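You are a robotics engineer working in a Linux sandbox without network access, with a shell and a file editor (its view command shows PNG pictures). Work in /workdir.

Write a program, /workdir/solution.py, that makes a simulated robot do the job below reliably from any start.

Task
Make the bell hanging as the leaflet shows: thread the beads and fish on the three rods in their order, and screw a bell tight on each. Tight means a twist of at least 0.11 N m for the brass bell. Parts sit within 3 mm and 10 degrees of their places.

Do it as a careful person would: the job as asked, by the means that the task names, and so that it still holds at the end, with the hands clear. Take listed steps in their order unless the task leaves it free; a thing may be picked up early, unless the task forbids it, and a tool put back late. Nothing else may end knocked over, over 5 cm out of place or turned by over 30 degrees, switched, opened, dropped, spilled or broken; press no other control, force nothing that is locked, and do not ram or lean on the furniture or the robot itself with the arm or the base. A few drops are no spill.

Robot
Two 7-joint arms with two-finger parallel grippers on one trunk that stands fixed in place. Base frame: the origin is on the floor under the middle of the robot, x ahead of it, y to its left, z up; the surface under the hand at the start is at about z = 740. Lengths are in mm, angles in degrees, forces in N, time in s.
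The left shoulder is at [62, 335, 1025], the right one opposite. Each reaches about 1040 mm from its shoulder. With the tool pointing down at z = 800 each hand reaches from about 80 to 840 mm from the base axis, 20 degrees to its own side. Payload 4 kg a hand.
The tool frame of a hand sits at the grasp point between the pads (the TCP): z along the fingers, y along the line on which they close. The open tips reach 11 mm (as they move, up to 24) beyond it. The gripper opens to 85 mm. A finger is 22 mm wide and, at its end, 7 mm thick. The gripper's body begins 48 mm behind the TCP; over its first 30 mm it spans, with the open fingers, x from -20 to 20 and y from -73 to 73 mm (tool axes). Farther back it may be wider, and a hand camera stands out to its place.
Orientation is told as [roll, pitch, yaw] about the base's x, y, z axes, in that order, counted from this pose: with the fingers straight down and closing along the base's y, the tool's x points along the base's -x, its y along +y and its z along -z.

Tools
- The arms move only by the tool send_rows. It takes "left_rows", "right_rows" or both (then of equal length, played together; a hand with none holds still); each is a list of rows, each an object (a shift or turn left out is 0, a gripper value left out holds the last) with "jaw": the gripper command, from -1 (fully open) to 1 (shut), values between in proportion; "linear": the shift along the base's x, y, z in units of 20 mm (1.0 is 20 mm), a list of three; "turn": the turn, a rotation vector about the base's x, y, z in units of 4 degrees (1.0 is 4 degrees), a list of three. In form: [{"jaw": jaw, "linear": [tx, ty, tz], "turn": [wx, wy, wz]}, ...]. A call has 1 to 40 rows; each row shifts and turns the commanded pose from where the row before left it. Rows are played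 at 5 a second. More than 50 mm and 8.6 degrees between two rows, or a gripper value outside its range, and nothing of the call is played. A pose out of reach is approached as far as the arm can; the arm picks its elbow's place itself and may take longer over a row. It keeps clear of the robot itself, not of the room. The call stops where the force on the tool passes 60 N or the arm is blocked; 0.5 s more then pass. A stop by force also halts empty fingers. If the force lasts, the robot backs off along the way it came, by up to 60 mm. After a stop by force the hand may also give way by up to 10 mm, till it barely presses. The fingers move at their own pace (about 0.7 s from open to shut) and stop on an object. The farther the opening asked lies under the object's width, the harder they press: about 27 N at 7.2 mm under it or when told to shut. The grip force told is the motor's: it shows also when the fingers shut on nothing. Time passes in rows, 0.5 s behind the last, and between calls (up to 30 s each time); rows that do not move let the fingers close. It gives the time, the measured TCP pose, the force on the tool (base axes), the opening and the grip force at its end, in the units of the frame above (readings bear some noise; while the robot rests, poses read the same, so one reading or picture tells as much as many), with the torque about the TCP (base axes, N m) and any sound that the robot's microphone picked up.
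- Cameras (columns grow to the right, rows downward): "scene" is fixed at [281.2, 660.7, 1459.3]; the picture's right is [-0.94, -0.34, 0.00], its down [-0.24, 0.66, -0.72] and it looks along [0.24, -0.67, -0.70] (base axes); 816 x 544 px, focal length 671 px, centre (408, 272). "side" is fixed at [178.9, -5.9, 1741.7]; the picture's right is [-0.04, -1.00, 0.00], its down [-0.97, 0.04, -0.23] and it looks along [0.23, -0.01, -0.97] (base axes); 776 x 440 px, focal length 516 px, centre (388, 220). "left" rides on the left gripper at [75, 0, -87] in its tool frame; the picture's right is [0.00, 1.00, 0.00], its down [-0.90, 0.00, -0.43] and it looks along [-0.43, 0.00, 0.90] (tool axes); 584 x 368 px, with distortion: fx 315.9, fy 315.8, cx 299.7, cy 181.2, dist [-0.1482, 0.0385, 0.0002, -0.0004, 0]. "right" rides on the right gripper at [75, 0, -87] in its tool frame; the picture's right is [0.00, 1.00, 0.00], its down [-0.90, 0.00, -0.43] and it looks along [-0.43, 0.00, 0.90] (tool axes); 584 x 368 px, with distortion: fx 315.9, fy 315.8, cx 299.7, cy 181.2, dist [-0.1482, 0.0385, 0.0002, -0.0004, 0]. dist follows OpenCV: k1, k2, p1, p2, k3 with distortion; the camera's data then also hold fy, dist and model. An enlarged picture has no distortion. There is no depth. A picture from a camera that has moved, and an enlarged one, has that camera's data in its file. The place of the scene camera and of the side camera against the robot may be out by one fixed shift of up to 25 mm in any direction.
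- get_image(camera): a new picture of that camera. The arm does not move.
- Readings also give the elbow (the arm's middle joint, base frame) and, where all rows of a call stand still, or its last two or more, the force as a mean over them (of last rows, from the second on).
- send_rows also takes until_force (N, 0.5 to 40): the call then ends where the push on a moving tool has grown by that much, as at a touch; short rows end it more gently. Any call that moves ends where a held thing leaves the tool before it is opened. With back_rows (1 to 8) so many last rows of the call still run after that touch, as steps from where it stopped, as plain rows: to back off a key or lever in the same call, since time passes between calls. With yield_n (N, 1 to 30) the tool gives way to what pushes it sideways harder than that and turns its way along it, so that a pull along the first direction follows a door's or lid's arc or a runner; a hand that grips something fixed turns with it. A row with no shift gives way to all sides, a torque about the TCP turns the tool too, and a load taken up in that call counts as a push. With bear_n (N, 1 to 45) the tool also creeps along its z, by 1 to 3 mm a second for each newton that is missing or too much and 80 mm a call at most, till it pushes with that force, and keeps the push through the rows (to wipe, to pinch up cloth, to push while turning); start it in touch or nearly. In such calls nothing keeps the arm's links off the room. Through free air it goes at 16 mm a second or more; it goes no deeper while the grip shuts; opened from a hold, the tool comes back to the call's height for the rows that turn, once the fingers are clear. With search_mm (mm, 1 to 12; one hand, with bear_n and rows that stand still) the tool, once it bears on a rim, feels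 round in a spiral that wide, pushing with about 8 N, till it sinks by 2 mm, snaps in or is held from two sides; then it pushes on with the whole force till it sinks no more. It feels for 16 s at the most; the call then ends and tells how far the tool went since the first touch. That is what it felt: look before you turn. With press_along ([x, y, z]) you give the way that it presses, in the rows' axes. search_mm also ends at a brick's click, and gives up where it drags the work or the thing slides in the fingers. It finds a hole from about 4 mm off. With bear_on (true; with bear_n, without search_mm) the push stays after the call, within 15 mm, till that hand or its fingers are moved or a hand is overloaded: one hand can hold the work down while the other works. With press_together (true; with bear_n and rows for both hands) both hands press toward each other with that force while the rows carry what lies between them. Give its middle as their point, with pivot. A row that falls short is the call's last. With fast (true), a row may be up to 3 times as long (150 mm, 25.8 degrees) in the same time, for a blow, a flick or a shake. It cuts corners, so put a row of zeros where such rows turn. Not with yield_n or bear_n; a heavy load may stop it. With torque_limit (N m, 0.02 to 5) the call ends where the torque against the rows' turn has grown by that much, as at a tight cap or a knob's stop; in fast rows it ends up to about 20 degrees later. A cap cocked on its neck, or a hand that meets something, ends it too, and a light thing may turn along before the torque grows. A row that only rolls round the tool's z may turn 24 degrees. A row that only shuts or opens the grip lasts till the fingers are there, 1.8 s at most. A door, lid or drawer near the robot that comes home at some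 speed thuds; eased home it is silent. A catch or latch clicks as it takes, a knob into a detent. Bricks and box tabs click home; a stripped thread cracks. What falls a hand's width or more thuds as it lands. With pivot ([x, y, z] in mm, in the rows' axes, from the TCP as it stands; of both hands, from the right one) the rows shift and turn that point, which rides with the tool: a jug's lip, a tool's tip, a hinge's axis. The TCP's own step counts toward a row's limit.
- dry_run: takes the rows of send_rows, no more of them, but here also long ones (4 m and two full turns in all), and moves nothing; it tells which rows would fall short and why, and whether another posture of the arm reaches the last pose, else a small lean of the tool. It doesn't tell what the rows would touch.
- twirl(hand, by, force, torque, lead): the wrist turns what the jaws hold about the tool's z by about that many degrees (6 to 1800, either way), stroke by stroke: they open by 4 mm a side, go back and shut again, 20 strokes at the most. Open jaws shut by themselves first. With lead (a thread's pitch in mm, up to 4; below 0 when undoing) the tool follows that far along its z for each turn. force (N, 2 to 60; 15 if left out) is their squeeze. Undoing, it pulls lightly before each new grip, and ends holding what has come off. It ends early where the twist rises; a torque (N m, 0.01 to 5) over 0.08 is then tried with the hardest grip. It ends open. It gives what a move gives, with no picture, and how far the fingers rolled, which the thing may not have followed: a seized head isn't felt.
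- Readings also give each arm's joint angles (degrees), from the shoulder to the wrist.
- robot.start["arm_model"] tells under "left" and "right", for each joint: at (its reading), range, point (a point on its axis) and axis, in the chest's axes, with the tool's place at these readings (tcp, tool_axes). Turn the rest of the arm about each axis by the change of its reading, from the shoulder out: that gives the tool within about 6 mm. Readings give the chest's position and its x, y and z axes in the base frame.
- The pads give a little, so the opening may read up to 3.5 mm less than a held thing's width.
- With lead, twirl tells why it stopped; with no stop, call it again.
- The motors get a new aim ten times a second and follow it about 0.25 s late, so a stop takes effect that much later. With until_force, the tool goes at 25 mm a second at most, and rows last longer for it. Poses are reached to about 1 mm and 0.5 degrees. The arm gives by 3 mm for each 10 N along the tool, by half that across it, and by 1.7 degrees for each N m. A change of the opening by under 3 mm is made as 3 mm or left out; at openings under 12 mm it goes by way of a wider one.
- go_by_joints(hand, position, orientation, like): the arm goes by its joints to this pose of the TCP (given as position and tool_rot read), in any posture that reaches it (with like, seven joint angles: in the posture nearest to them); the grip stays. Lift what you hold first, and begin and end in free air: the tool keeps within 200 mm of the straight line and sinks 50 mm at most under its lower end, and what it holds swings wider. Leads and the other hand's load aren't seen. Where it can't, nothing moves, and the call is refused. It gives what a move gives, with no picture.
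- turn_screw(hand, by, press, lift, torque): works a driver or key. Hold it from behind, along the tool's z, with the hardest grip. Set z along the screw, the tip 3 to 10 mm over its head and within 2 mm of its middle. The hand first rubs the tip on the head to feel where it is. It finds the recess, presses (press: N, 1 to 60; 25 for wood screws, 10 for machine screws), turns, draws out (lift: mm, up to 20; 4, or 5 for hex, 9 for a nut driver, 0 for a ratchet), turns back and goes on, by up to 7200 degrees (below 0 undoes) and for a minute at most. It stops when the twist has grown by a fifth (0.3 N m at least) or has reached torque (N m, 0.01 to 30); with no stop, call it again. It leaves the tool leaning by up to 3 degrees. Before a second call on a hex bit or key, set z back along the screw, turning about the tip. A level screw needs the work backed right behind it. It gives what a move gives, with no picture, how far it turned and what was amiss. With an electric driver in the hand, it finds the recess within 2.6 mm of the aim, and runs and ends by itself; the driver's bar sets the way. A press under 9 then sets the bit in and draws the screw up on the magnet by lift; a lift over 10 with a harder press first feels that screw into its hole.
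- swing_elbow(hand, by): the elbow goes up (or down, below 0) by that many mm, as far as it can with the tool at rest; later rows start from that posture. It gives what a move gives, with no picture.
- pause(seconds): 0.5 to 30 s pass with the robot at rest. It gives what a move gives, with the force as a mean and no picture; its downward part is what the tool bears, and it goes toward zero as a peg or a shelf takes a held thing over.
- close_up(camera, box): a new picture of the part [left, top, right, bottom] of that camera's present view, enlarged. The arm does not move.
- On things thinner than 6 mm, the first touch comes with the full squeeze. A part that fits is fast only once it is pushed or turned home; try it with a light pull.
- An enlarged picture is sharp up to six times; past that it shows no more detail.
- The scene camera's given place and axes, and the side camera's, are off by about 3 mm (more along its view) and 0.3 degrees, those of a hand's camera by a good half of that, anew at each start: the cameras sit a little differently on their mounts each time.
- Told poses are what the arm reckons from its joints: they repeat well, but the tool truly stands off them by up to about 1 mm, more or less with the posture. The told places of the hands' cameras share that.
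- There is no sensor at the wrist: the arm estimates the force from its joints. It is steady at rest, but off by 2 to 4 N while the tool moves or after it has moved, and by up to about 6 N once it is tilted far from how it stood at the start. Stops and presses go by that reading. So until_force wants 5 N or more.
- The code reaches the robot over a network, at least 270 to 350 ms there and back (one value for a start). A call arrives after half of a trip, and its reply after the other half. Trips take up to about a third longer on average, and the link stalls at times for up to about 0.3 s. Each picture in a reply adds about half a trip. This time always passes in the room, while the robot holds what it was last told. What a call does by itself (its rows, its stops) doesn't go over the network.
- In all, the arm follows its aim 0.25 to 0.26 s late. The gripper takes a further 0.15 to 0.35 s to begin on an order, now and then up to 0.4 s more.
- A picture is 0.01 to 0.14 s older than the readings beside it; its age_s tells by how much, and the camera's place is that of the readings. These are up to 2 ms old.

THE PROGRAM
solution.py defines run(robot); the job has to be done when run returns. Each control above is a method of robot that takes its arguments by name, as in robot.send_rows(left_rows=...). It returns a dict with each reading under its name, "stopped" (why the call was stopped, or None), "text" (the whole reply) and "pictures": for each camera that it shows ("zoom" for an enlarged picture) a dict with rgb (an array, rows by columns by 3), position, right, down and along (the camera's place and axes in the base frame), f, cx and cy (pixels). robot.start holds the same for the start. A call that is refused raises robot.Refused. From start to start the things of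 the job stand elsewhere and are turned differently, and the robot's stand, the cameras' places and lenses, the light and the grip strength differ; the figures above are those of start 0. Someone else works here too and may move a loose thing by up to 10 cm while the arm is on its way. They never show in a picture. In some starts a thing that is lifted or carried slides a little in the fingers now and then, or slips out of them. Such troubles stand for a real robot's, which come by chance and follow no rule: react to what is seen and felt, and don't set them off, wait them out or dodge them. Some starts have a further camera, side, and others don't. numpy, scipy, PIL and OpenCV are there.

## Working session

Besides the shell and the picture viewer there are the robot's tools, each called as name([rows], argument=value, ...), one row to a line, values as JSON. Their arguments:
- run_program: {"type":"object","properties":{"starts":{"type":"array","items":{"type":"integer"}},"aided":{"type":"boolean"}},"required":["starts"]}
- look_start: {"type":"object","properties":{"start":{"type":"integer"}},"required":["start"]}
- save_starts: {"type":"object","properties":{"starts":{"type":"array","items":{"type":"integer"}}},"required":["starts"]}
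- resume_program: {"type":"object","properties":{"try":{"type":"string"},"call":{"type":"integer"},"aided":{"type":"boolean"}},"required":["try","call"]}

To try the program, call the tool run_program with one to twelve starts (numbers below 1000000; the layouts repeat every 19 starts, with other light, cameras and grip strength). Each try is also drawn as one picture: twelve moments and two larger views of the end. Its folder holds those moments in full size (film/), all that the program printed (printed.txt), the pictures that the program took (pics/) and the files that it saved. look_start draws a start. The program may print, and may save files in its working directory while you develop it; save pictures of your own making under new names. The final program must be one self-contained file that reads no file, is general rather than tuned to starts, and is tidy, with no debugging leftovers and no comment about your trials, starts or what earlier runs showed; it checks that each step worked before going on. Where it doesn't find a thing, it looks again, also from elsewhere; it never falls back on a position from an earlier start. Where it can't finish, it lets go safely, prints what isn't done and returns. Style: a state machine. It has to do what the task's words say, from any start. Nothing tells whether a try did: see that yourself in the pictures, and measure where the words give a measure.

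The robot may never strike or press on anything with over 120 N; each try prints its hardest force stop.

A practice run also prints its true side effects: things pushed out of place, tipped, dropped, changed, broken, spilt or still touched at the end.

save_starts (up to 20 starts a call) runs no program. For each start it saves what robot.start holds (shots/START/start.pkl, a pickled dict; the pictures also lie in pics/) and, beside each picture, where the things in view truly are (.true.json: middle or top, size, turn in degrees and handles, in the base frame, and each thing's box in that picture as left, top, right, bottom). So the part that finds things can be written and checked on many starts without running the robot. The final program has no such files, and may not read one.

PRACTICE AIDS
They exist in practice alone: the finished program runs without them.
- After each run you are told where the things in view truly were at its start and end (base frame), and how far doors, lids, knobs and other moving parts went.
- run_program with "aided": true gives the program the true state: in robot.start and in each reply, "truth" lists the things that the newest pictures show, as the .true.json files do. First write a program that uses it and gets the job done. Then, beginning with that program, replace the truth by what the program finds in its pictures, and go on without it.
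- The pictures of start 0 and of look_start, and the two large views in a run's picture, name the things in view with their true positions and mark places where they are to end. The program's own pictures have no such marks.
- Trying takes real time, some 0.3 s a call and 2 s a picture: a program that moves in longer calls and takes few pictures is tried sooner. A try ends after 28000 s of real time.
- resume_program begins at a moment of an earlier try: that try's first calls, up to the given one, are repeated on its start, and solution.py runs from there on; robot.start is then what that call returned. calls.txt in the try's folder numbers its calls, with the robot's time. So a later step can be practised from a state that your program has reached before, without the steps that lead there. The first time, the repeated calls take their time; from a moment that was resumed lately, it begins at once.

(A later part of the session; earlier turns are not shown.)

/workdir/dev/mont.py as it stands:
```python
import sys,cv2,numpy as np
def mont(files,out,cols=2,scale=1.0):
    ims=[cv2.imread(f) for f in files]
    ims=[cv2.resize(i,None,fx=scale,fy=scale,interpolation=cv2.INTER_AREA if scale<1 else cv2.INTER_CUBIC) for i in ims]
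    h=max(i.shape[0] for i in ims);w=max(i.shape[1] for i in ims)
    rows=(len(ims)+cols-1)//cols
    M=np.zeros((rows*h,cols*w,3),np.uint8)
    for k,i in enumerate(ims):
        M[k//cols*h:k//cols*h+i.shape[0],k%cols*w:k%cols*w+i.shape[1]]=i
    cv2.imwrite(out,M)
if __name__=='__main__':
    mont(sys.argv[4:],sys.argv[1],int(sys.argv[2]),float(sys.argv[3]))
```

View /workdir/view/a.png

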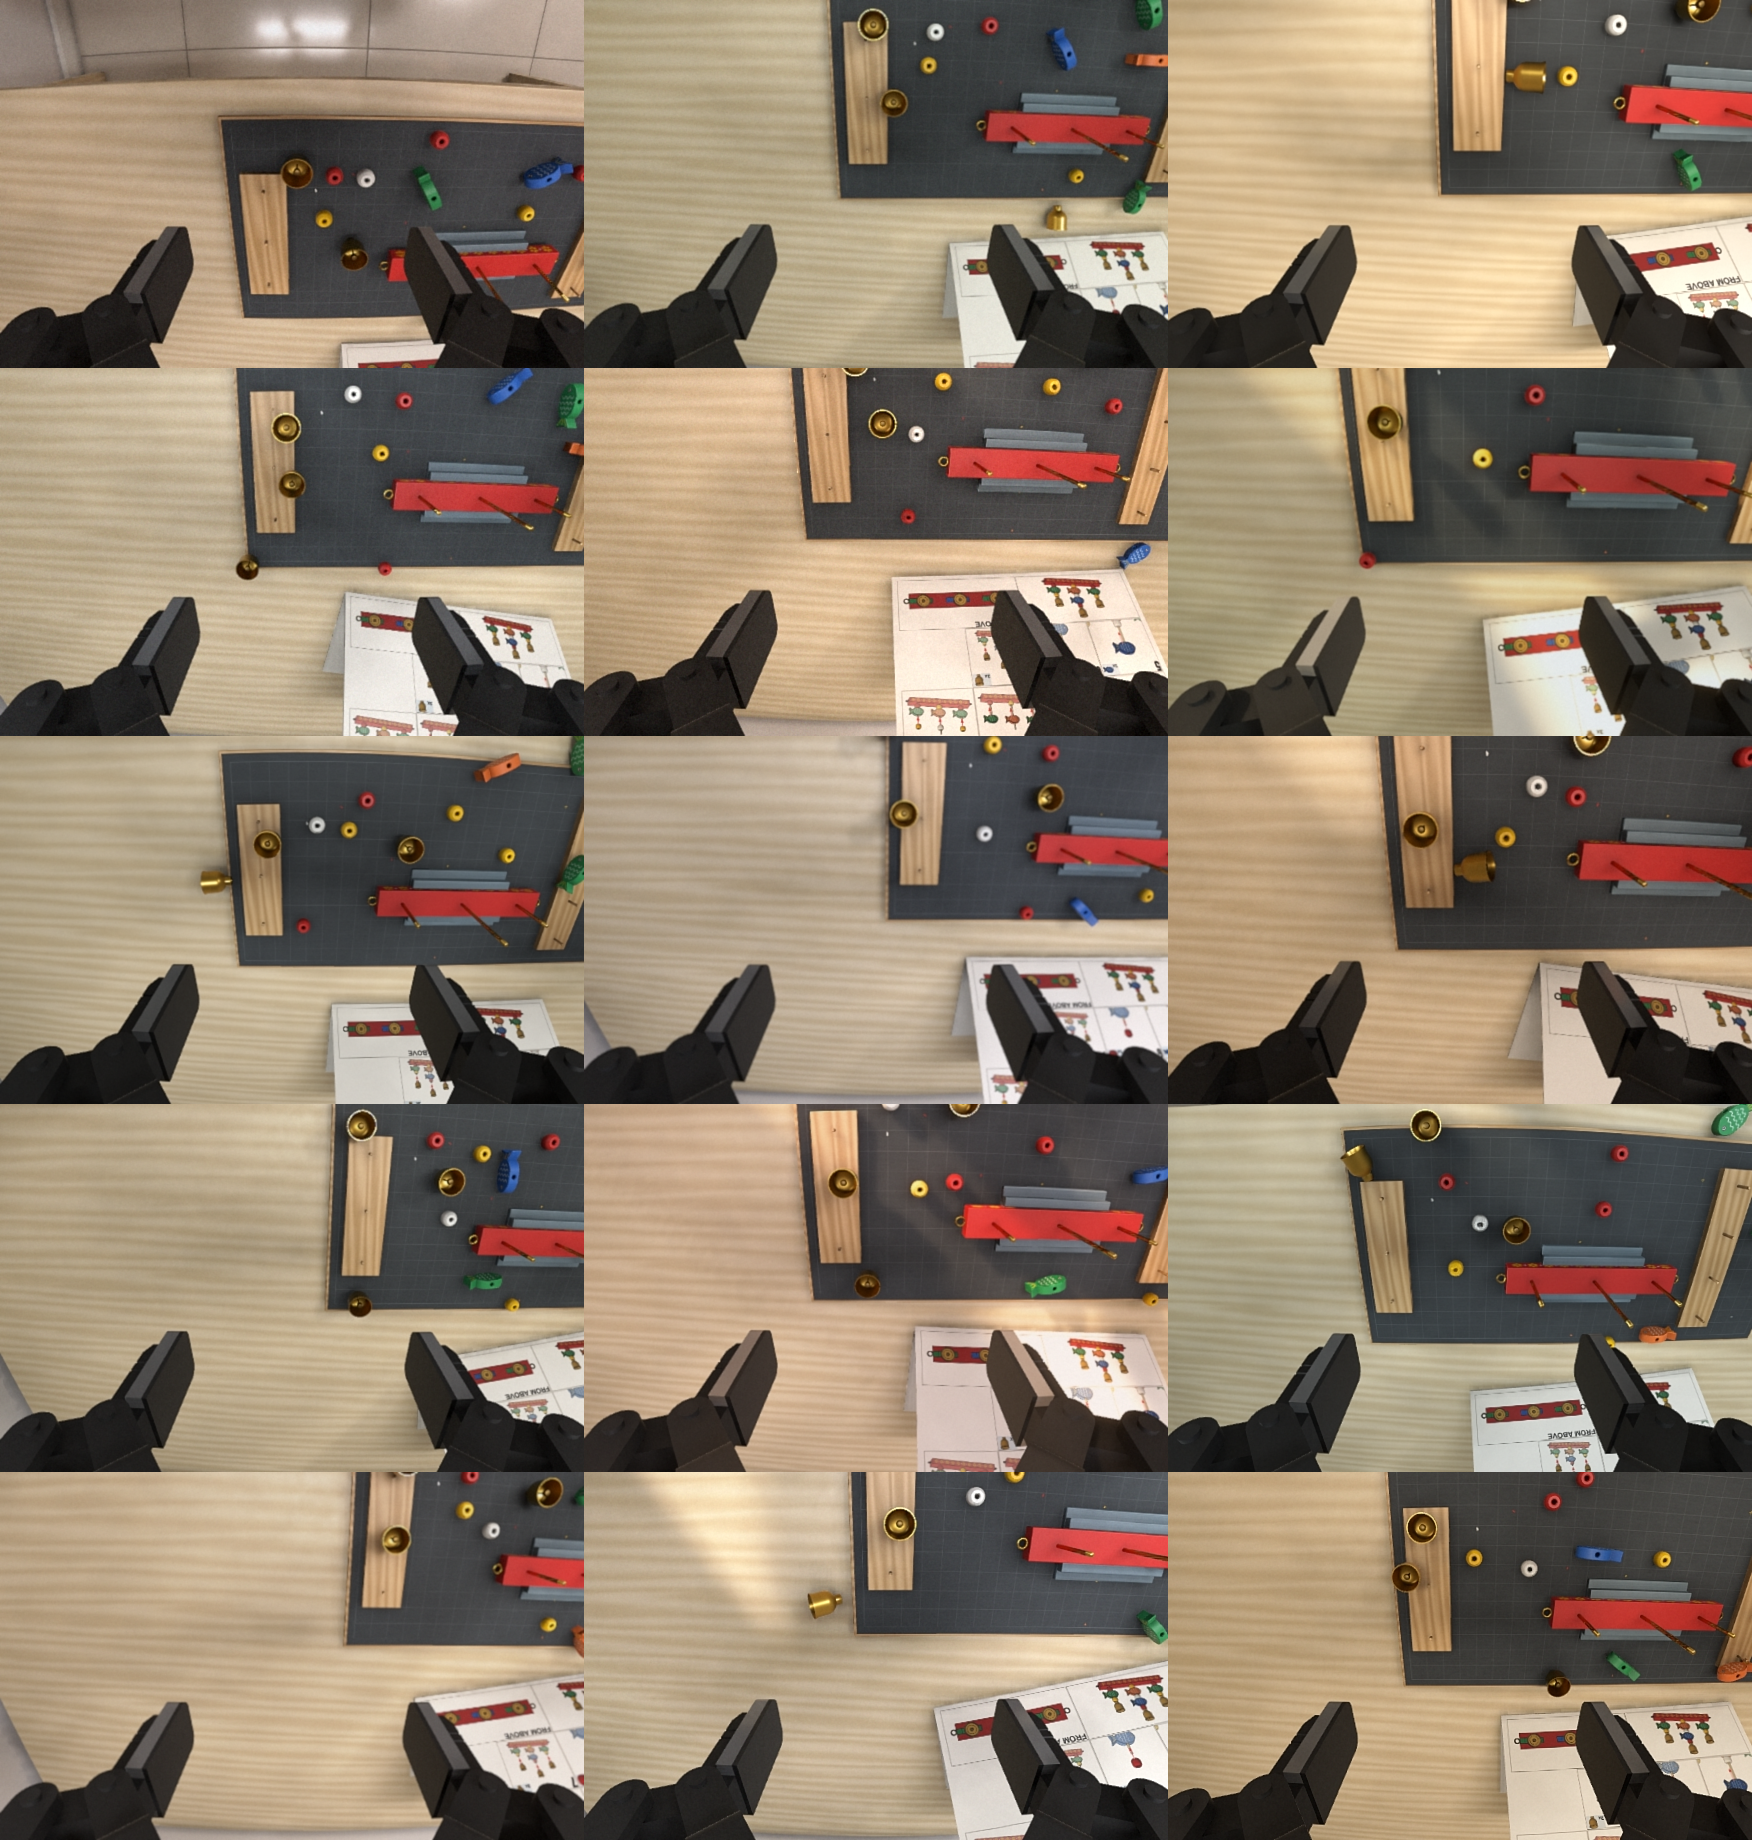

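```bash
cd /workdir; cat > dev/xlib.py <<'E'
import numpy as np, cv2, time, pickle, json
from scipy.spatial.transform import Rotation as Rot
np.set_printoptions(precision=2,suppress=True,linewidth=200)
R0=np.diag([-1.,1,-1])
def E(*a): return Rot.from_euler('xyz',a,degrees=True).as_matrix()@R0
def pose(r,h):
    return np.array(r[h+'_position']),E(*r[h+'_tool_rot'])
class X:
    def __init__(s,robot):
        s.robot=robot; s.r=robot.start; s.n=0; s.log=[]
    def show(s,h,tag=''):
        r=s.r
        print(tag,'t',r['t'],r[h+'_position'],r[h+'_tool_rot'],'F',r[h+'_ft_force'],'T',r[h+'_torque'],'gap',r[h+'_finger_gap'],r[h+'_gripper_force'],'q',r[h+'_joint angles'],'stop',r['stopped'])
    def rows(s,h,rows,**kw):
        s.r=s.robot.send_rows(**{h+'_rows':rows},**kw); return s.r
    def move(s,h,p,R=None,jaw=None,step=40,tag='',hold=0,**kw):
        p0,Rr=pose(s.r,h)
        if R is None: R=Rr
        d=np.array(p)-p0; w=Rot.from_matrix(R@Rr.T).as_rotvec(degrees=True)
        n=int(max(1,np.ceil(np.linalg.norm(d)/step),np.ceil(np.linalg.norm(w)/8)))
        row={'linear':list(d/n/20),'turn':list(w/n/4)}
        if jaw is not None: row['jaw']=jaw
        s.rows(h,[row]*n+[{'linear':[0,0,0]}]*hold,**kw)
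        s.show(h,tag+' ->'+str(np.round(p,1)))
    def gap(s,h,mm):
        s.rows(h,[{'jaw':float(np.clip(1-2*mm/85,-1,1))}]); s.show(h,'gap %.1f'%mm)
    def keep(s,pic,tag):
        pic=dict(pic); pic['tag']=tag; pic['read']={k:v for k,v in s.r.items() if k not in('pictures','arm_model','text')}
        s.log.append(pic); return pic
    def pic(s,c,tag=''):
        return s.keep(s.robot.get_image(camera=c)['pictures'][c],tag)
    def cam(s,h):
        p,R=pose(s.r,h)
        return p+R@np.array([75,0,-87.5]),R@np.array([[0,1,0],[-.903,0,-.43],[-.43,0,.903]]).T
    def zoom(s,c,P,rad,tag=''):
        if c in('left','right'):
            C,A=s.cam(c); q=(np.array(P)-C)@A; f=315.9;x=q[:2]/q[2]; r2=x@x; x=x*(1-.1482*r2+.0385*r2*r2); u=x*f+[299.7,181.2]; W,H=584,368
        else:
            k=s.robot.start['pictures'][c]; q=(np.array(P)-k['position'])@np.array([k['right'],k['down'],k['along']]).T; f=k['f'];u=q[:2]/q[2]*f+[k['cx'],k['cy']];H,W=k['rgb'].shape[:2]
        hh=rad*f/q[2]; hw=hh*W/H
        box=[max(0,u[0]-hw),max(0,u[1]-hh),min(W,u[0]+hw),min(H,u[1]+hh)]
        return s.keep(s.robot.close_up(camera=c,box=[int(round(b)) for b in box])['pictures']['zoom'],tag)
    def look(s,h,P,R,dist,rad,tag='',**kw):
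        # camera axis through P
        a=R@np.array([-.43,0,.903]); C=np.array(P)-a*dist
        s.move(h,C-R@np.array([75,0,-87.5]),R,**kw); return s.zoom(h,P,rad,tag)
    def save(s): pickle.dump(s.log,open('log.pkl','wb'))
E
cat > dev/e1.py <<'E'
def run(robot):
    x=X(robot)
    try: go(x,robot)
    finally: x.save()
def go(x,robot):
    h='right'
    x.move('left',[450,330,1080],E(0,0,0))
    x.move(h,[450,-200,950],E(0,0,0))
    for d in ([0,0,0],[.3,0,0],[.3,0,0],[.3,0,0],[0,.3,0],[0,.3,0],[0,.3,0],[0,0,.3],[0,0,.3],[1,0,0],[-1,0,0],[0,1,0],[0,-1,0],[0,0,-2],[0,0,0],[0,0,0]):
        x.rows(h,[{'linear':list(np.array(d)/20)}]); x.show(h,str(d))
    for i in range(3): x.move(h,[450,-200,950],E(0,0,0))
    r=robot.dry_run(right_rows=[{'linear':[20,0,0]},{'turn':[0,0,-30]},{'linear':[-20,0,0]}]); print({k:v for k,v in r.items()})
    r=robot.dry_run(right_rows=[{'linear':[1,0,0]},{'turn':[0,0,30]},{'turn':[0,0,30]}]); print({k:v for k,v in r.items()})
    r=robot.pause(seconds=1); print(r['text']); print(list(r))
    # left camera looks at the right hand
    x.move(h,[450,-50,1000],E(0,0,90))
    x.move('left',[450,200,1100],E(0,0,0))
    x.move('left',[450,200,1100],E(0,0,90))
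    Rl=Rot.from_euler('z',-90,degrees=True).as_matrix()
    r=robot.dry_run(left_rows=[{'turn':[0,0,45]}]); print(r['text'])
    x.rows('left',[{'turn':[0,0,2]}]*22+[{'turn':[0,0,1]}]); x.show('left')
    x.move('left',[450,250,1020],Rl@E(0,-55,0))
    x.pic('left','hand side')
    for g in (85,60,45,34,22,14,0):
        x.gap(h,g); x.zoom('left',[450,-50,1030],70,'hand gap %d'%g)
    x.gap(h,85)
    x.move(h,[450,-50,1000],E(0,0,180))
    x.pic('left','hand side')
    x.zoom('left',[450,-50,1080],120,'hand 180')
    x.gap(h,22)
    x.zoom('left',[450,-50,1030],70,'hand 180')
E
cat dev/xlib.py dev/e1.py > solution.py
```

```text
(no output)
```

run_program(starts=[0])

```text
start 0: the program ran to its end; ended at 68 s after 51 calls; force stops 0; side effects: none; picture: runs/003_start0/film.png
truly, at the start (base frame, mm): red barrel bead middle [353.0, -147.0, 756.0], turned -17.0 degrees; green fish middle [466.0, 285.0, 762.0], turned -152.0 degrees; yellow barrel bead middle [554.0, 112.0, 756.0], turned 0.0 degrees; yellow barrel bead middle [406.0, -217.0, 756.0], turned 138.0 degrees; orange fish middle [532.0, 342.0, 762.0], turned -52.0 degrees; white barrel bead middle [485.0, -190.0, 756.0], turned -90.0 degrees; blue fish middle [619.0, -42.0, 762.0], turned -36.0 degrees; red barrel bead middle [527.0, 272.0, 756.0], turned -75.0 degrees; red barrel bead middle [308.0, -305.0, 756.0], turned -56.0 degrees; green fish middle [359.0, 12.0, 762.0], turned -27.0 degrees; yellow barrel bead middle [616.0, 142.0, 756.0], turned 62.0 degrees; brass bell middle [401.0, -147.0, 768.0], turned 86.0 degrees; brass bell middle [483.0, -239.0, 768.0], turned 32.0 degrees; brass bell middle [330.0, -209.0, 768.0], turned 36.0 degrees; bell peg strip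 middle [465.0, -280.0, 757.0], turned -90.0 degrees; hanging bar middle [500.0, 10.0, 825.0], turned -90.0 degrees
truly, at the end (base frame, mm): red barrel bead middle [353.0, -147.0, 756.0], turned -17.0 degrees; green fish middle [466.0, 285.0, 762.0], turned -152.0 degrees; yellow barrel bead middle [554.0, 112.0, 756.0], turned 0.0 degrees; yellow barrel bead middle [406.0, -217.0, 756.0], turned 138.0 degrees; orange fish middle [532.0, 342.0, 762.0], turned -52.0 degrees; white barrel bead middle [485.0, -190.0, 756.0], turned -90.0 degrees; blue fish middle [619.0, -42.0, 762.0], turned -36.0 degrees; red barrel bead middle [527.0, 272.0, 756.0], turned -75.0 degrees; red barrel bead middle [308.0, -305.0, 756.0], turned -56.0 degrees; green fish middle [359.0, 12.0, 762.0], turned -27.0 degrees; yellow barrel bead middle [616.0, 142.0, 756.0], turned 62.0 degrees; brass bell middle [401.0, -147.0, 768.0], turned 86.0 degrees; brass bell middle [483.0, -239.0, 768.0], turned 32.0 degrees; brass bell middle [330.0, -209.0, 768.0], turned 36.0 degrees; hanging bar middle [500.0, 10.0, 825.0], turned -90.0 degrees; bar holder middle [500.0, 10.0, 758.0], turned -90.0 degrees
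85.1 0.1 q [2.0, 72.3, -116.2, 81.7, 74.4, 117.4, 175.4] stop None
 ->[ 450  200 1100] t 33.3 [449.7, 199.1, 1099.7] [0.1, 0.1, 0.0] F [-1.9, 0.1, -0.7] T [-0.06, -0.3, -0.09] gap 85.1 0.2 q [-1.2, 15.4, -26.7, 80.3, 6.9, 85.9, 154.8] stop None
 ->[ 450  200 1100] t 36.6 [450.0, 201.1, 1099.7] [-0.1, 0.0, 90.0] F [-1.9, -2.0, -0.6] T [0.22, -0.25, 0.02] gap 85.1 0.0 q [8.5, 13.9, -12.9, 80.9, 3.2, 85.4, 68.8] stop None
every row is in reach
 t 42.6 [450.1, 201.1, 1099.8] [0.0, -0.1, -90.3] F [-0.8, -1.8, 0.7] T [0.23, -0.23, -0.06] gap 85.1 0.0 q [27.1, 13.3, 11.9, 81.5, -2.8, 85.5, -105.0] stop None
 ->[ 450  250 1020] t 44.9 [450.3, 249.9, 1020.7] [0.1, -55.1, -90.2] F [-2.2, -3.1, -1.5] T [-0.21, -0.29, 0.0] gap 85.1 0.0 q [-13.6, 26.7, 14.8, 104.2, -52.3, 88.4, -40.3] stop None
gap 85.0 t 46.7 [449.7, -54.6, 998.9] [-0.1, 0.0, 86.9] F [-0.2, -0.7, -0.8] T [0.05, -0.08, 0.15] gap 85.1 0.0 q [2.0, 72.2, -116.1, 81.7, 74.3, 117.3, 175.3] stop None
gap 60.0 t 49.0 [449.6, -54.6, 998.9] [-0.1, 0.0, 86.9] F [-0.2, -0.7, -0.6] T [0.06, -0.08, 0.16] gap 60.1 0.1 q [2.0, 72.2, -116.1, 81.7, 74.3, 117.3, 175.3] stop None
gap 45.0 t 51.3 [449.6, -54.6, 998.9] [-0.1, 0.0, 86.9] F [-0.1, -0.7, -0.7] T [0.04, -0.06, 0.16] gap 45.1 0.1 q [2.0, 72.2, -116.1, 81.7, 74.3, 117.3, 175.3] stop None
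gap 34.0 t 53.4 [449.6, -54.6, 998.9] [-0.1, 0.0, 86.9] F [0.0, -0.7, -0.7] T [0.05, -0.05, 0.16] gap 34.1 0.1 q [2.0, 72.2, -116.1, 81.7, 74.3, 117.3, 175.3] stop None
gap 22.0 t 55.5 [449.6, -54.6, 998.9] [-0.1, 0.0, 86.9] F [-0.2, -0.8, -0.7] T [0.06, -0.08, 0.17] gap 22.0 0.0 q [2.0, 72.2, -116.1, 81.7, 74.3, 117.3, 175.3] stop None
gap 14.0 t 57.5 [449.6, -54.6, 998.9] [-0.1, 0.0, 86.9] F [-0.3, -0.7, -0.8] T [0.06, -0.09, 0.16] gap 14.1 0.0 q [2.0, 72.2, -116.1, 81.7, 74.3, 117.3, 175.3] stop None
gap 0.0 t 59.8 [449.7, -54.6, 998.9] [-0.1, 0.0, 86.9] F [-0.3, -0.7, -0.9] T [0.06, -0.09, 0.16] gap 0.0 19.8 q [2.0, 72.2, -116.1, 81.7, 74.3, 117.3, 175.3] stop None
gap 85.0 t 62.4 [449.6, -54.6, 998.9] [-0.1, 0.0, 86.9] F [-0.2, -0.7, -0.6] T [0.05, -0.09, 0.16] gap 85.1 0.0 q [2.0, 72.2, -116.1, 81.7, 74.3, 117.3, 175.3] stop None
 ->[ 450  -50 1000] t 63.6 [448.2, -54.9, 997.9] [-0.2, 0.0, 87.4] F [-2.1, 0.7, -0.8] T [-0.14, -0.29, 0.1] gap 84.7 0.1 q [1.9, 72.3, -116.1, 82.1, 74.2, 117.2, 175.5] stop None
gap 22.0 t 66.8 [448.3, -54.9, 997.8] [-0.1, 0.0, 87.4] F [-2.2, 0.5, -0.9] T [-0.11, -0.3, 0.09] gap 22.0 0.1 q [1.9, 72.3, -116.1, 82.1, 74.3, 117.2, 175.5] stop None
```

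```bash
cd /workdir; head -c 9000 runs/003_start0/printed.txt; ls runs/003_start0 runs/003_start0/pics/*.png
```

```text
 ->[ 450  330 1080] t 2.4 [449.1, 330.2, 1080.5] [-0.1, 0.0, 0.1] F [-2.1, -0.9, -2.0] T [0.1, -0.32, -0.1] gap 85.1 0.1 q [-17.1, 12.0, -21.1, 87.5, 4.2, 81.3, 175.7] stop None
 ->[ 450 -200  950] t 4.3 [449.9, -200.2, 950.4] [-0.1, 0.0, 0.0] F [-2.2, -1.4, -2.5] T [0.27, -0.32, -0.07] gap 85.1 0.1 q [-26.8, 41.4, -76.2, 99.7, 42.1, 73.6, 120.7] stop None
[0, 0, 0] t 5.4 [449.9, -200.2, 950.3] [0.0, 0.0, 0.0] F [-2.4, -1.3, -2.5] T [0.27, -0.33, -0.07] gap 85.1 0.0 q [-26.9, 41.4, -76.2, 99.8, 42.1, 73.5, 120.7] stop None
[0.3, 0, 0] t 6.5 [449.9, -200.2, 950.3] [0.0, 0.0, 0.0] F [-2.3, -1.3, -2.6] T [0.27, -0.32, -0.07] gap 85.1 0.1 q [-26.9, 41.4, -76.2, 99.8, 42.1, 73.5, 120.7] stop None
[0.3, 0, 0] t 7.5 [450.9, -199.7, 950.1] [0.0, 0.0, 0.0] F [-2.2, -1.0, -1.9] T [0.25, -0.26, -0.03] gap 85.1 0.1 q [-26.8, 41.5, -76.1, 99.6, 42.1, 73.6, 120.8] stop None
[0.3, 0, 0] t 8.7 [450.9, -199.8, 950.1] [0.0, 0.0, 0.0] F [-2.3, -1.1, -1.8] T [0.27, -0.26, -0.04] gap 85.1 0.1 q [-26.8, 41.5, -76.1, 99.6, 42.1, 73.6, 120.8] stop None
[0, 0.3, 0] t 9.8 [450.9, -199.8, 950.1] [0.0, 0.0, 0.0] F [-2.2, -0.9, -1.7] T [0.25, -0.26, -0.04] gap 85.1 0.0 q [-26.8, 41.5, -76.1, 99.6, 42.1, 73.6, 120.8] stop None
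[0, 0.3, 0] t 10.9 [450.9, -199.8, 950.1] [0.0, 0.0, 0.0] F [-2.2, -1.2, -1.7] T [0.28, -0.25, -0.04] gap 85.1 0.0 q [-26.8, 41.5, -76.1, 99.6, 42.1, 73.6, 120.8] stop None
[0, 0.3, 0] t 12.0 [450.9, -199.8, 950.1] [0.0, 0.0, 0.0] F [-2.3, -0.9, -1.7] T [0.24, -0.29, -0.03] gap 85.1 0.0 q [-26.8, 41.5, -76.1, 99.6, 42.1, 73.6, 120.8] stop None
[0, 0, 0.3] t 13.2 [450.9, -199.8, 950.1] [0.0, 0.0, 0.0] F [-2.0, -1.0, -1.8] T [0.26, -0.24, -0.04] gap 85.1 0.0 q [-26.8, 41.5, -76.1, 99.6, 42.1, 73.6, 120.8] stop None
[0, 0, 0.3] t 14.3 [450.9, -199.8, 950.1] [0.0, 0.0, 0.0] F [-2.1, -0.7, -1.6] T [0.21, -0.24, -0.03] gap 85.1 0.1 q [-26.8, 41.5, -76.1, 99.6, 42.1, 73.6, 120.8] stop None
[1, 0, 0] t 15.3 [451.8, -199.5, 950.3] [0.0, 0.0, 0.0] F [-2.6, -1.1, -2.1] T [0.22, -0.34, -0.07] gap 85.1 0.0 q [-26.6, 41.6, -76.0, 99.4, 42.2, 73.7, 120.8] stop None
[-1, 0, 0] t 16.5 [451.7, -199.5, 950.3] [0.0, 0.0, 0.0] F [-2.7, -1.0, -2.3] T [0.2, -0.36, -0.07] gap 85.1 0.0 q [-26.6, 41.6, -76.0, 99.4, 42.2, 73.7, 120.8] stop None
[0, 1, 0] t 17.6 [451.2, -198.4, 951.1] [0.0, -0.1, 0.0] F [-1.1, -0.2, -1.3] T [0.07, -0.14, -0.09] gap 85.1 0.0 q [-26.5, 41.4, -76.0, 99.3, 42.0, 73.8, 120.7] stop None
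[0, -1, 0] t 18.7 [450.8, -199.5, 950.8] [0.0, 0.0, 0.0] F [-1.3, 2.6, 0.4] T [-0.35, -0.19, -0.03] gap 85.1 0.2 q [-26.8, 41.4, -76.2, 99.6, 42.0, 73.7, 120.8] stop None
[0, 0, -2] t 19.8 [450.8, -199.8, 948.7] [0.0, 0.0, 0.0] F [1.8, 2.1, -1.5] T [-0.32, 0.17, 0.0] gap 85.1 0.0 q [-26.7, 41.6, -75.9, 99.7, 42.2, 73.4, 120.7] stop None
[0, 0, 0] t 20.9 [450.8, -199.8, 948.8] [0.0, 0.0, 0.0] F [1.5, 2.0, -1.4] T [-0.29, 0.13, 0.01] gap 85.1 0.1 q [-26.7, 41.6, -76.0, 99.7, 42.2, 73.4, 120.7] stop None
[0, 0, 0] t 22.0 [450.8, -199.8, 948.8] [0.0, 0.0, 0.0] F [1.6, 2.0, -1.5] T [-0.3, 0.13, 0.0] gap 85.1 0.0 q [-26.7, 41.5, -76.0, 99.7, 42.2, 73.4, 120.7] stop None
 ->[ 450 -200  950] t 23.1 [449.9, -199.8, 949.8] [0.0, -0.1, 0.0] F [-0.8, 1.7, 0.3] T [-0.18, -0.2, 0.0] gap 85.1 0.0 q [-26.9, 41.4, -76.1, 99.8, 42.1, 73.4, 120.7] stop None
 ->[ 450 -200  950] t 24.1 [450.0, -199.7, 949.8] [0.0, 0.0, 0.0] F [-0.6, 1.4, 0.4] T [-0.14, -0.17, 0.0] gap 85.1 0.0 q [-26.9, 41.4, -76.1, 99.8, 42.1, 73.5, 120.7] stop None
 ->[ 450 -200  950] t 25.2 [450.0, -199.7, 949.8] [0.0, 0.0, 0.0] F [-0.6, 1.4, 0.3] T [-0.14, -0.18, 0.0] gap 85.1 0.0 q [-26.9, 41.4, -76.1, 99.8, 42.1, 73.5, 120.7] stop None
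{'stopped': None, 'text': 'right hand would fall short: row 1, 2, 3 (row 1: joint 4 at its end (1 is at the shoulder); short by 105.0 mm and 0.0 degrees; another posture of the arm reaches the last pose)', 'right hand would fall short': 'row 1, 2, 3 (row 1: joint 4 at its end (1 is at the shoulder); short by 105.0 mm and 0.0 degrees; another posture of the arm reaches the last pose)', 'pictures': {}}
{'stopped': None, 'text': 'right hand would fall short: row 2, 3 (row 2: joint 6, 7 at its end (1 is at the shoulder); short by 1.0 mm and 40.0 degrees; another posture of the arm reaches the last pose)', 'right hand would fall short': 'row 2, 3 (row 2: joint 6, 7 at its end (1 is at the shoulder); short by 1.0 mm and 40.0 degrees; another posture of the arm reaches the last pose)', 'pictures': {}}
t: 27.9
left_position: [449.5, 329.8, 1080.5]
left_tool_rot: [0.0, 0.0, 0.1]
left_ft_force: [-1.9, -1.0, -2.1]
left_mean force: [-1.88, -1.07, -2.05]
left_torque: [0.08, -0.38, -0.11]
left_finger_gap: 85.1
left_gripper_force: 0.0
left_joint angles: [-16.9, 12.1, -21.1, 87.4, 4.3, 81.4, 175.5]
left_elbow: [140.0, 360.2, 1436.9]
right_position: [450.0, -199.8, 949.8]
right_tool_rot: [0.0, 0.0, 0.0]
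right_ft_force: [-1.0, 1.7, 0.3]
right_mean force: [-0.71, 1.51, 0.26]
right_torque: [-0.18, -0.23, -0.01]
right_finger_gap: 85.1
right_gripper_force: 0.0
right_joint angles: [-26.9, 41.4, -76.1, 99.8, 42.1, 73.5, 120.7]
right_elbow: [298.9, -463.0, 1344.9]
chest position: [0.1, 0.1, 1024.8]
chest axes: [[1.0, 0.0, 0.0], [0.0, 1.0, 0.0], [0.0, 0.0, 1.0]]
['stopped', 'text', 't', 'left_position', 'left_tool_rot', 'left_ft_force', 'left_mean force', 'left_torque', 'left_finger_gap', 'left_gripper_force', 'left_joint angles', 'left_elbow', 'right_position', 'right_tool_rot', 'right_ft_force', 'right_mean force', 'right_torque', 'right_finger_gap', 'right_gripper_force', 'right_joint angles', 'right_elbow', 'chest position', 'chest axes', 'pictures']
 ->[ 450  -50 1000] t 31.4 [449.8, -54.7, 998.6] [0.0, -0.1, 87.0] F [0.4, -0.1, -1.2] T [-0.07, -0.04, 0.19] gap 85.1 0.1 q [2.0, 72.3, -116.2, 81.7, 74.4, 117.4, 175.4] stop None
 ->[ 450  200 1100] t 33.3 [449.7, 199.1, 1099.7] [0.1, 0.1, 0.0] F [-1.9, 0.1, -0.7] T [-0.06, -0.3, -0.09] gap 85.1 0.2 q [-1.2, 15.4, -26.7, 80.3, 6.9, 85.9, 154.8] stop None
 ->[ 450  200 1100] t 36.6 [450.0, 201.1, 1099.7] [-0.1, 0.0, 90.0] F [-1.9, -2.0, -0.6] T [0.22, -0.25, 0.02] gap 85.1 0.0 q [8.5, 13.9, -12.9, 80.9, 3.2, 85.4, 68.8] stop None
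every row is in reach
 t 42.6 [450.1, 201.1, 1099.8] [0.0, -0.1, -90.3] F [-0.8, -1.8, 0.7] T [0.23, -0.23, -0.06] gap 85.1 0.0 q [27.1, 13.3, 11.9, 81.5, -2.8, 85.5, -105.0] stop None
 ->[ 450  250 1020] t 44.9 [450.3, 249.9, 1020.7] [0.1, -55.1, -90.2] F [-2.2, -3.1, -1.5] T [-0.21, -0.29, 0.0] gap 85.1 0.0 q [-13.6, 26.7, 14.8, 104.2, -52.3, 88.4, -40.3] stop None
gap 85.0 t 46.7 [449.7, -54.6, 998.9] [-0.1, 0.0, 86.9] F [-0.2, -0.7, -0.8] T [0.05, -0.08, 0.15] gap 85.1 0.0 q [2.0, 72.2, -116.1, 81.7, 74.3, 117.3, 175.3] stop None
gap 60.0 t 49.0 [449.6, -54.6, 998.9] [-0.1, 0.0, 86.9] F [-0.2, -0.7, -0.6] T [0.06, -0.08, 0.16] gap 60.1 0.1 q [2.0, 72.2, -116.1, 81.7, 74.3, 117.3, 175.3] stop None
gap 45.0 t 51.3 [449.6, -54.6, 998.9] [-0.1, 0.0, 86.9] F [-0.1, -0.7, -0.7] T [0.04, -0.06, 0.16] gap 45.1 0.1 q [2.0, 72.2, -116.1, 81.7, 74.3, 117.3, 175.3] stop None
gap 34.0 t 53.4 [449.6, -54.6, 998.9] [-0.1, 0.0, 86.9] F [0.0, -0.7, -0.7] T [0.05, -0.05, 0.16] gap 34.1 0.1 q [2.0, 72.2, -116.1, 81.7, 74.3, 117.3, 175.3] stop None
gap 22.0 t 55.5 [449.6, -54.6, 998.9] [-0.1, 0.0, 86.9] F [-0.2, -0.8, -0.7] T [0.06, -0.08, 0.17] gap 22.0 0.0 q [2.0, 72.2, -116.1, 81.7, 74.3, 117.3, 175.3] stop None
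gap 14.0 t 57.5 [449.6, -54.6, 998.9] [-0.1, 0.0, 86.9] F [-0.3, -0.7, -0.8] T [0.06, -0.09, 0.16] gap 14.1 0.0 q [2.0, 72.2, -116.1, 81.7, 74.3, 117.3, 175.3] stop None
gap 0.0 t 59.8 [449.7, -54.6, 998.9] [-0.1, 0.0, 86.9] F [-0.3, -0.7, -0.9] T [0.06, -0.09, 0.16] gap 0.0 19.8 q [2.0, 72.2, -116.1, 81.7, 74.3, 117.3, 175.3] stop None
gap 85.0 t 62.4 [449.6, -54.6, 998.9] [-0.1, 0.0, 86.9] F [-0.2, -0.7, -0.6] T [0.05, -0.09, 0.16] gap 85.1 0.0 q [2.0, 72.2, -116.1, 81.7, 74.3, 117.3, 175.3] stop None
 ->[ 450  -50 1000] t 63.6 [448.2, -54.9, 997.9] [-0.2, 0.0, 87.4] F [-2.1, 0.7, -0.8] T [-0.14, -0.29, 0.1] gap 84.7 0.1 q [1.9, 72.3, -116.1, 82.1, 74.2, 117.2, 175.5] stop None
gap 22.0 t 66.8 [448.3, -54.9, 997.8] [-0.1, 0.0, 87.4] F [-2.2, 0.5, -0.9] T [-0.11, -0.3, 0.09] gap 22.0 0.1 q [1.9, 72.3, -116.1, 82.1, 74.3, 117.2, 175.5] stop None
runs/003_start0/pics/000_left.png
runs/003_start0/pics/000_right.png
runs/003_start0/pics/000_scene.png
runs/003_start0/pics/000_side.png
runs/003_start0/pics/038_left.png
runs/003_start0/pics/040_zoom.png
runs/003_start0/pics/043_zoom.png
runs/003_start0/pics/045_zoom.png
runs/003_start0/pics/047_zoom.png
runs/003_start0/pics/050_zoom.png
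runs/003_start0/pics/052_zoom.png
runs/003_start0/pics/054_zoom.png
runs/003_start0/pics/058_left.png
runs/003_start0/pics/059_zoom.png
runs/003_start0/pics/061_zoom.png

runs/003_start0:
calls.txt
film
film.png
log.pkl
pics
printed.txt
solution.py
```

```bash
cd /workdir; python3 dev/mont.py view/a.png 3 1 runs/003_start0/pics/0{38,40,45,47,50,54,58,59,61}*.png
```

```text
(no output)
```

View /workdir/view/a.png

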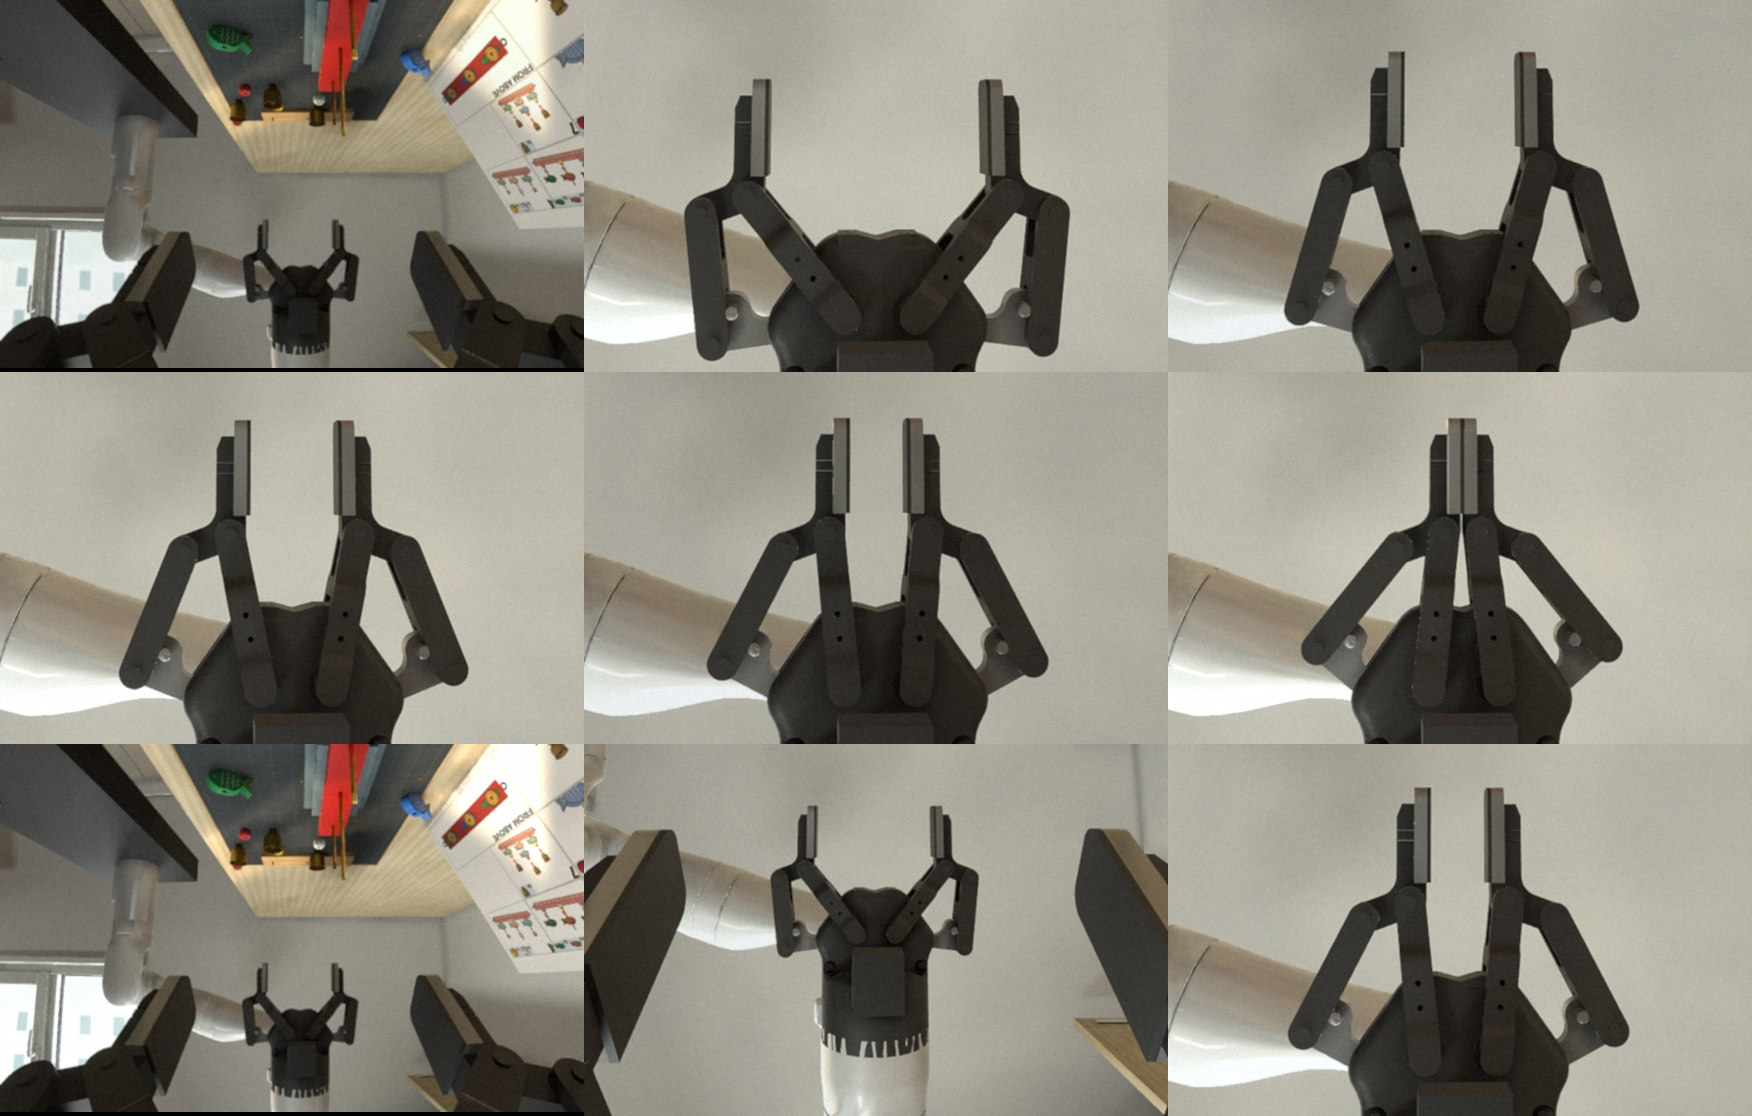

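```bash
cd /workdir; cat >> dev/xlib.py <<'E'
def EY(yaw,pitch=0): return Rot.from_euler('z',yaw,degrees=True).as_matrix()@E(0,pitch,0)
def home(x,h,p,yaw):
    s=1 if h=='left' else -1
    x.r=x.robot.go_by_joints(hand=h,position=list(p),orientation=[0,0,yaw],like=[0,20,-25,85,10,80,150-s*(yaw%360 if s>0 else yaw%360-360 if yaw%360 else 0)])
    x.show(h,'home')
def things(x):
    return x.robot.start['truth']
E
cat > dev/e2.py <<'E'
def run(robot):
    x=X(robot)
    try: go(x,robot)
    finally: x.save()
def go(x,robot):
    T=things(x); print(type(T)); print(T)
    if isinstance(T,dict): T=T['things']
    home(x,'left',[400,330,1050],180); home(x,'right',[400,-330,1050],180)
    done=set()
    for t in sorted(T,key=lambda t:-t['tilt']):
        kind=t['name'].split()[-1]
        if kind not in('bead','fish','bell'): continue
        key=(kind,t['tilt']>45)
        P=np.array(t['centre'])
        if key in done or P[0]>575: continue
        done.add(key)
        h='left' if P[1]>0 else 'right'
        s=1 if h=='left' else -1
        rad={'bead':20,'fish':33,'bell':28}[kind]
        x.move(h,[P[0],P[1],1000],EY(180))
        x.look(h,P,EY(180,25.5),200,rad,tag=json.dumps(t))
        if not key[1]:
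            x.look(h,P,EY(180,-15),230,rad,tag=json.dumps(t))
            x.move(h,[P[0],P[1],1000],EY(180))
            x.move(h,[P[0],P[1],1000],EY(90*s))
            x.look(h,P,EY(90*s,-15),230,rad,tag=json.dumps(t))
        else:
            x.look(h,P,EY(180,0),200,rad,tag=json.dumps(t))
        x.move(h,[P[0],P[1],1000],EY(180))
        x.move(h,[400,330*s,1050],EY(180))
    bar=[t for t in T if t['name']=='hanging bar']
    if bar:
        B=np.array(bar[0]['centre']); h='right'
        x.move(h,[400,-330,1050],EY(-90));x.move(h,[400,-330,1050],EY(0))
        x.move(h,[B[0]-150,B[1],1000],EY(0))
        x.look(h,[B[0],B[1],830],EY(0,-40),260,90,tag='bar')
        x.zoom(h,[B[0],B[1],885],20,'tipm');x.zoom(h,[B[0],B[1]+90,840],20,'tipl');x.zoom(h,[B[0],B[1]-90,840],20,'tipr')
        x.look(h,[B[0],B[1],885],EY(0,-35),170,15,tag='tipm')
        x.move(h,[B[0],B[1],1000],EY(0))
        x.look(h,[B[0],B[1],800],EY(0,25.5),300,100,tag='bar')
E
cat dev/xlib.py dev/e2.py > solution.py
```

```text
(no output)
```

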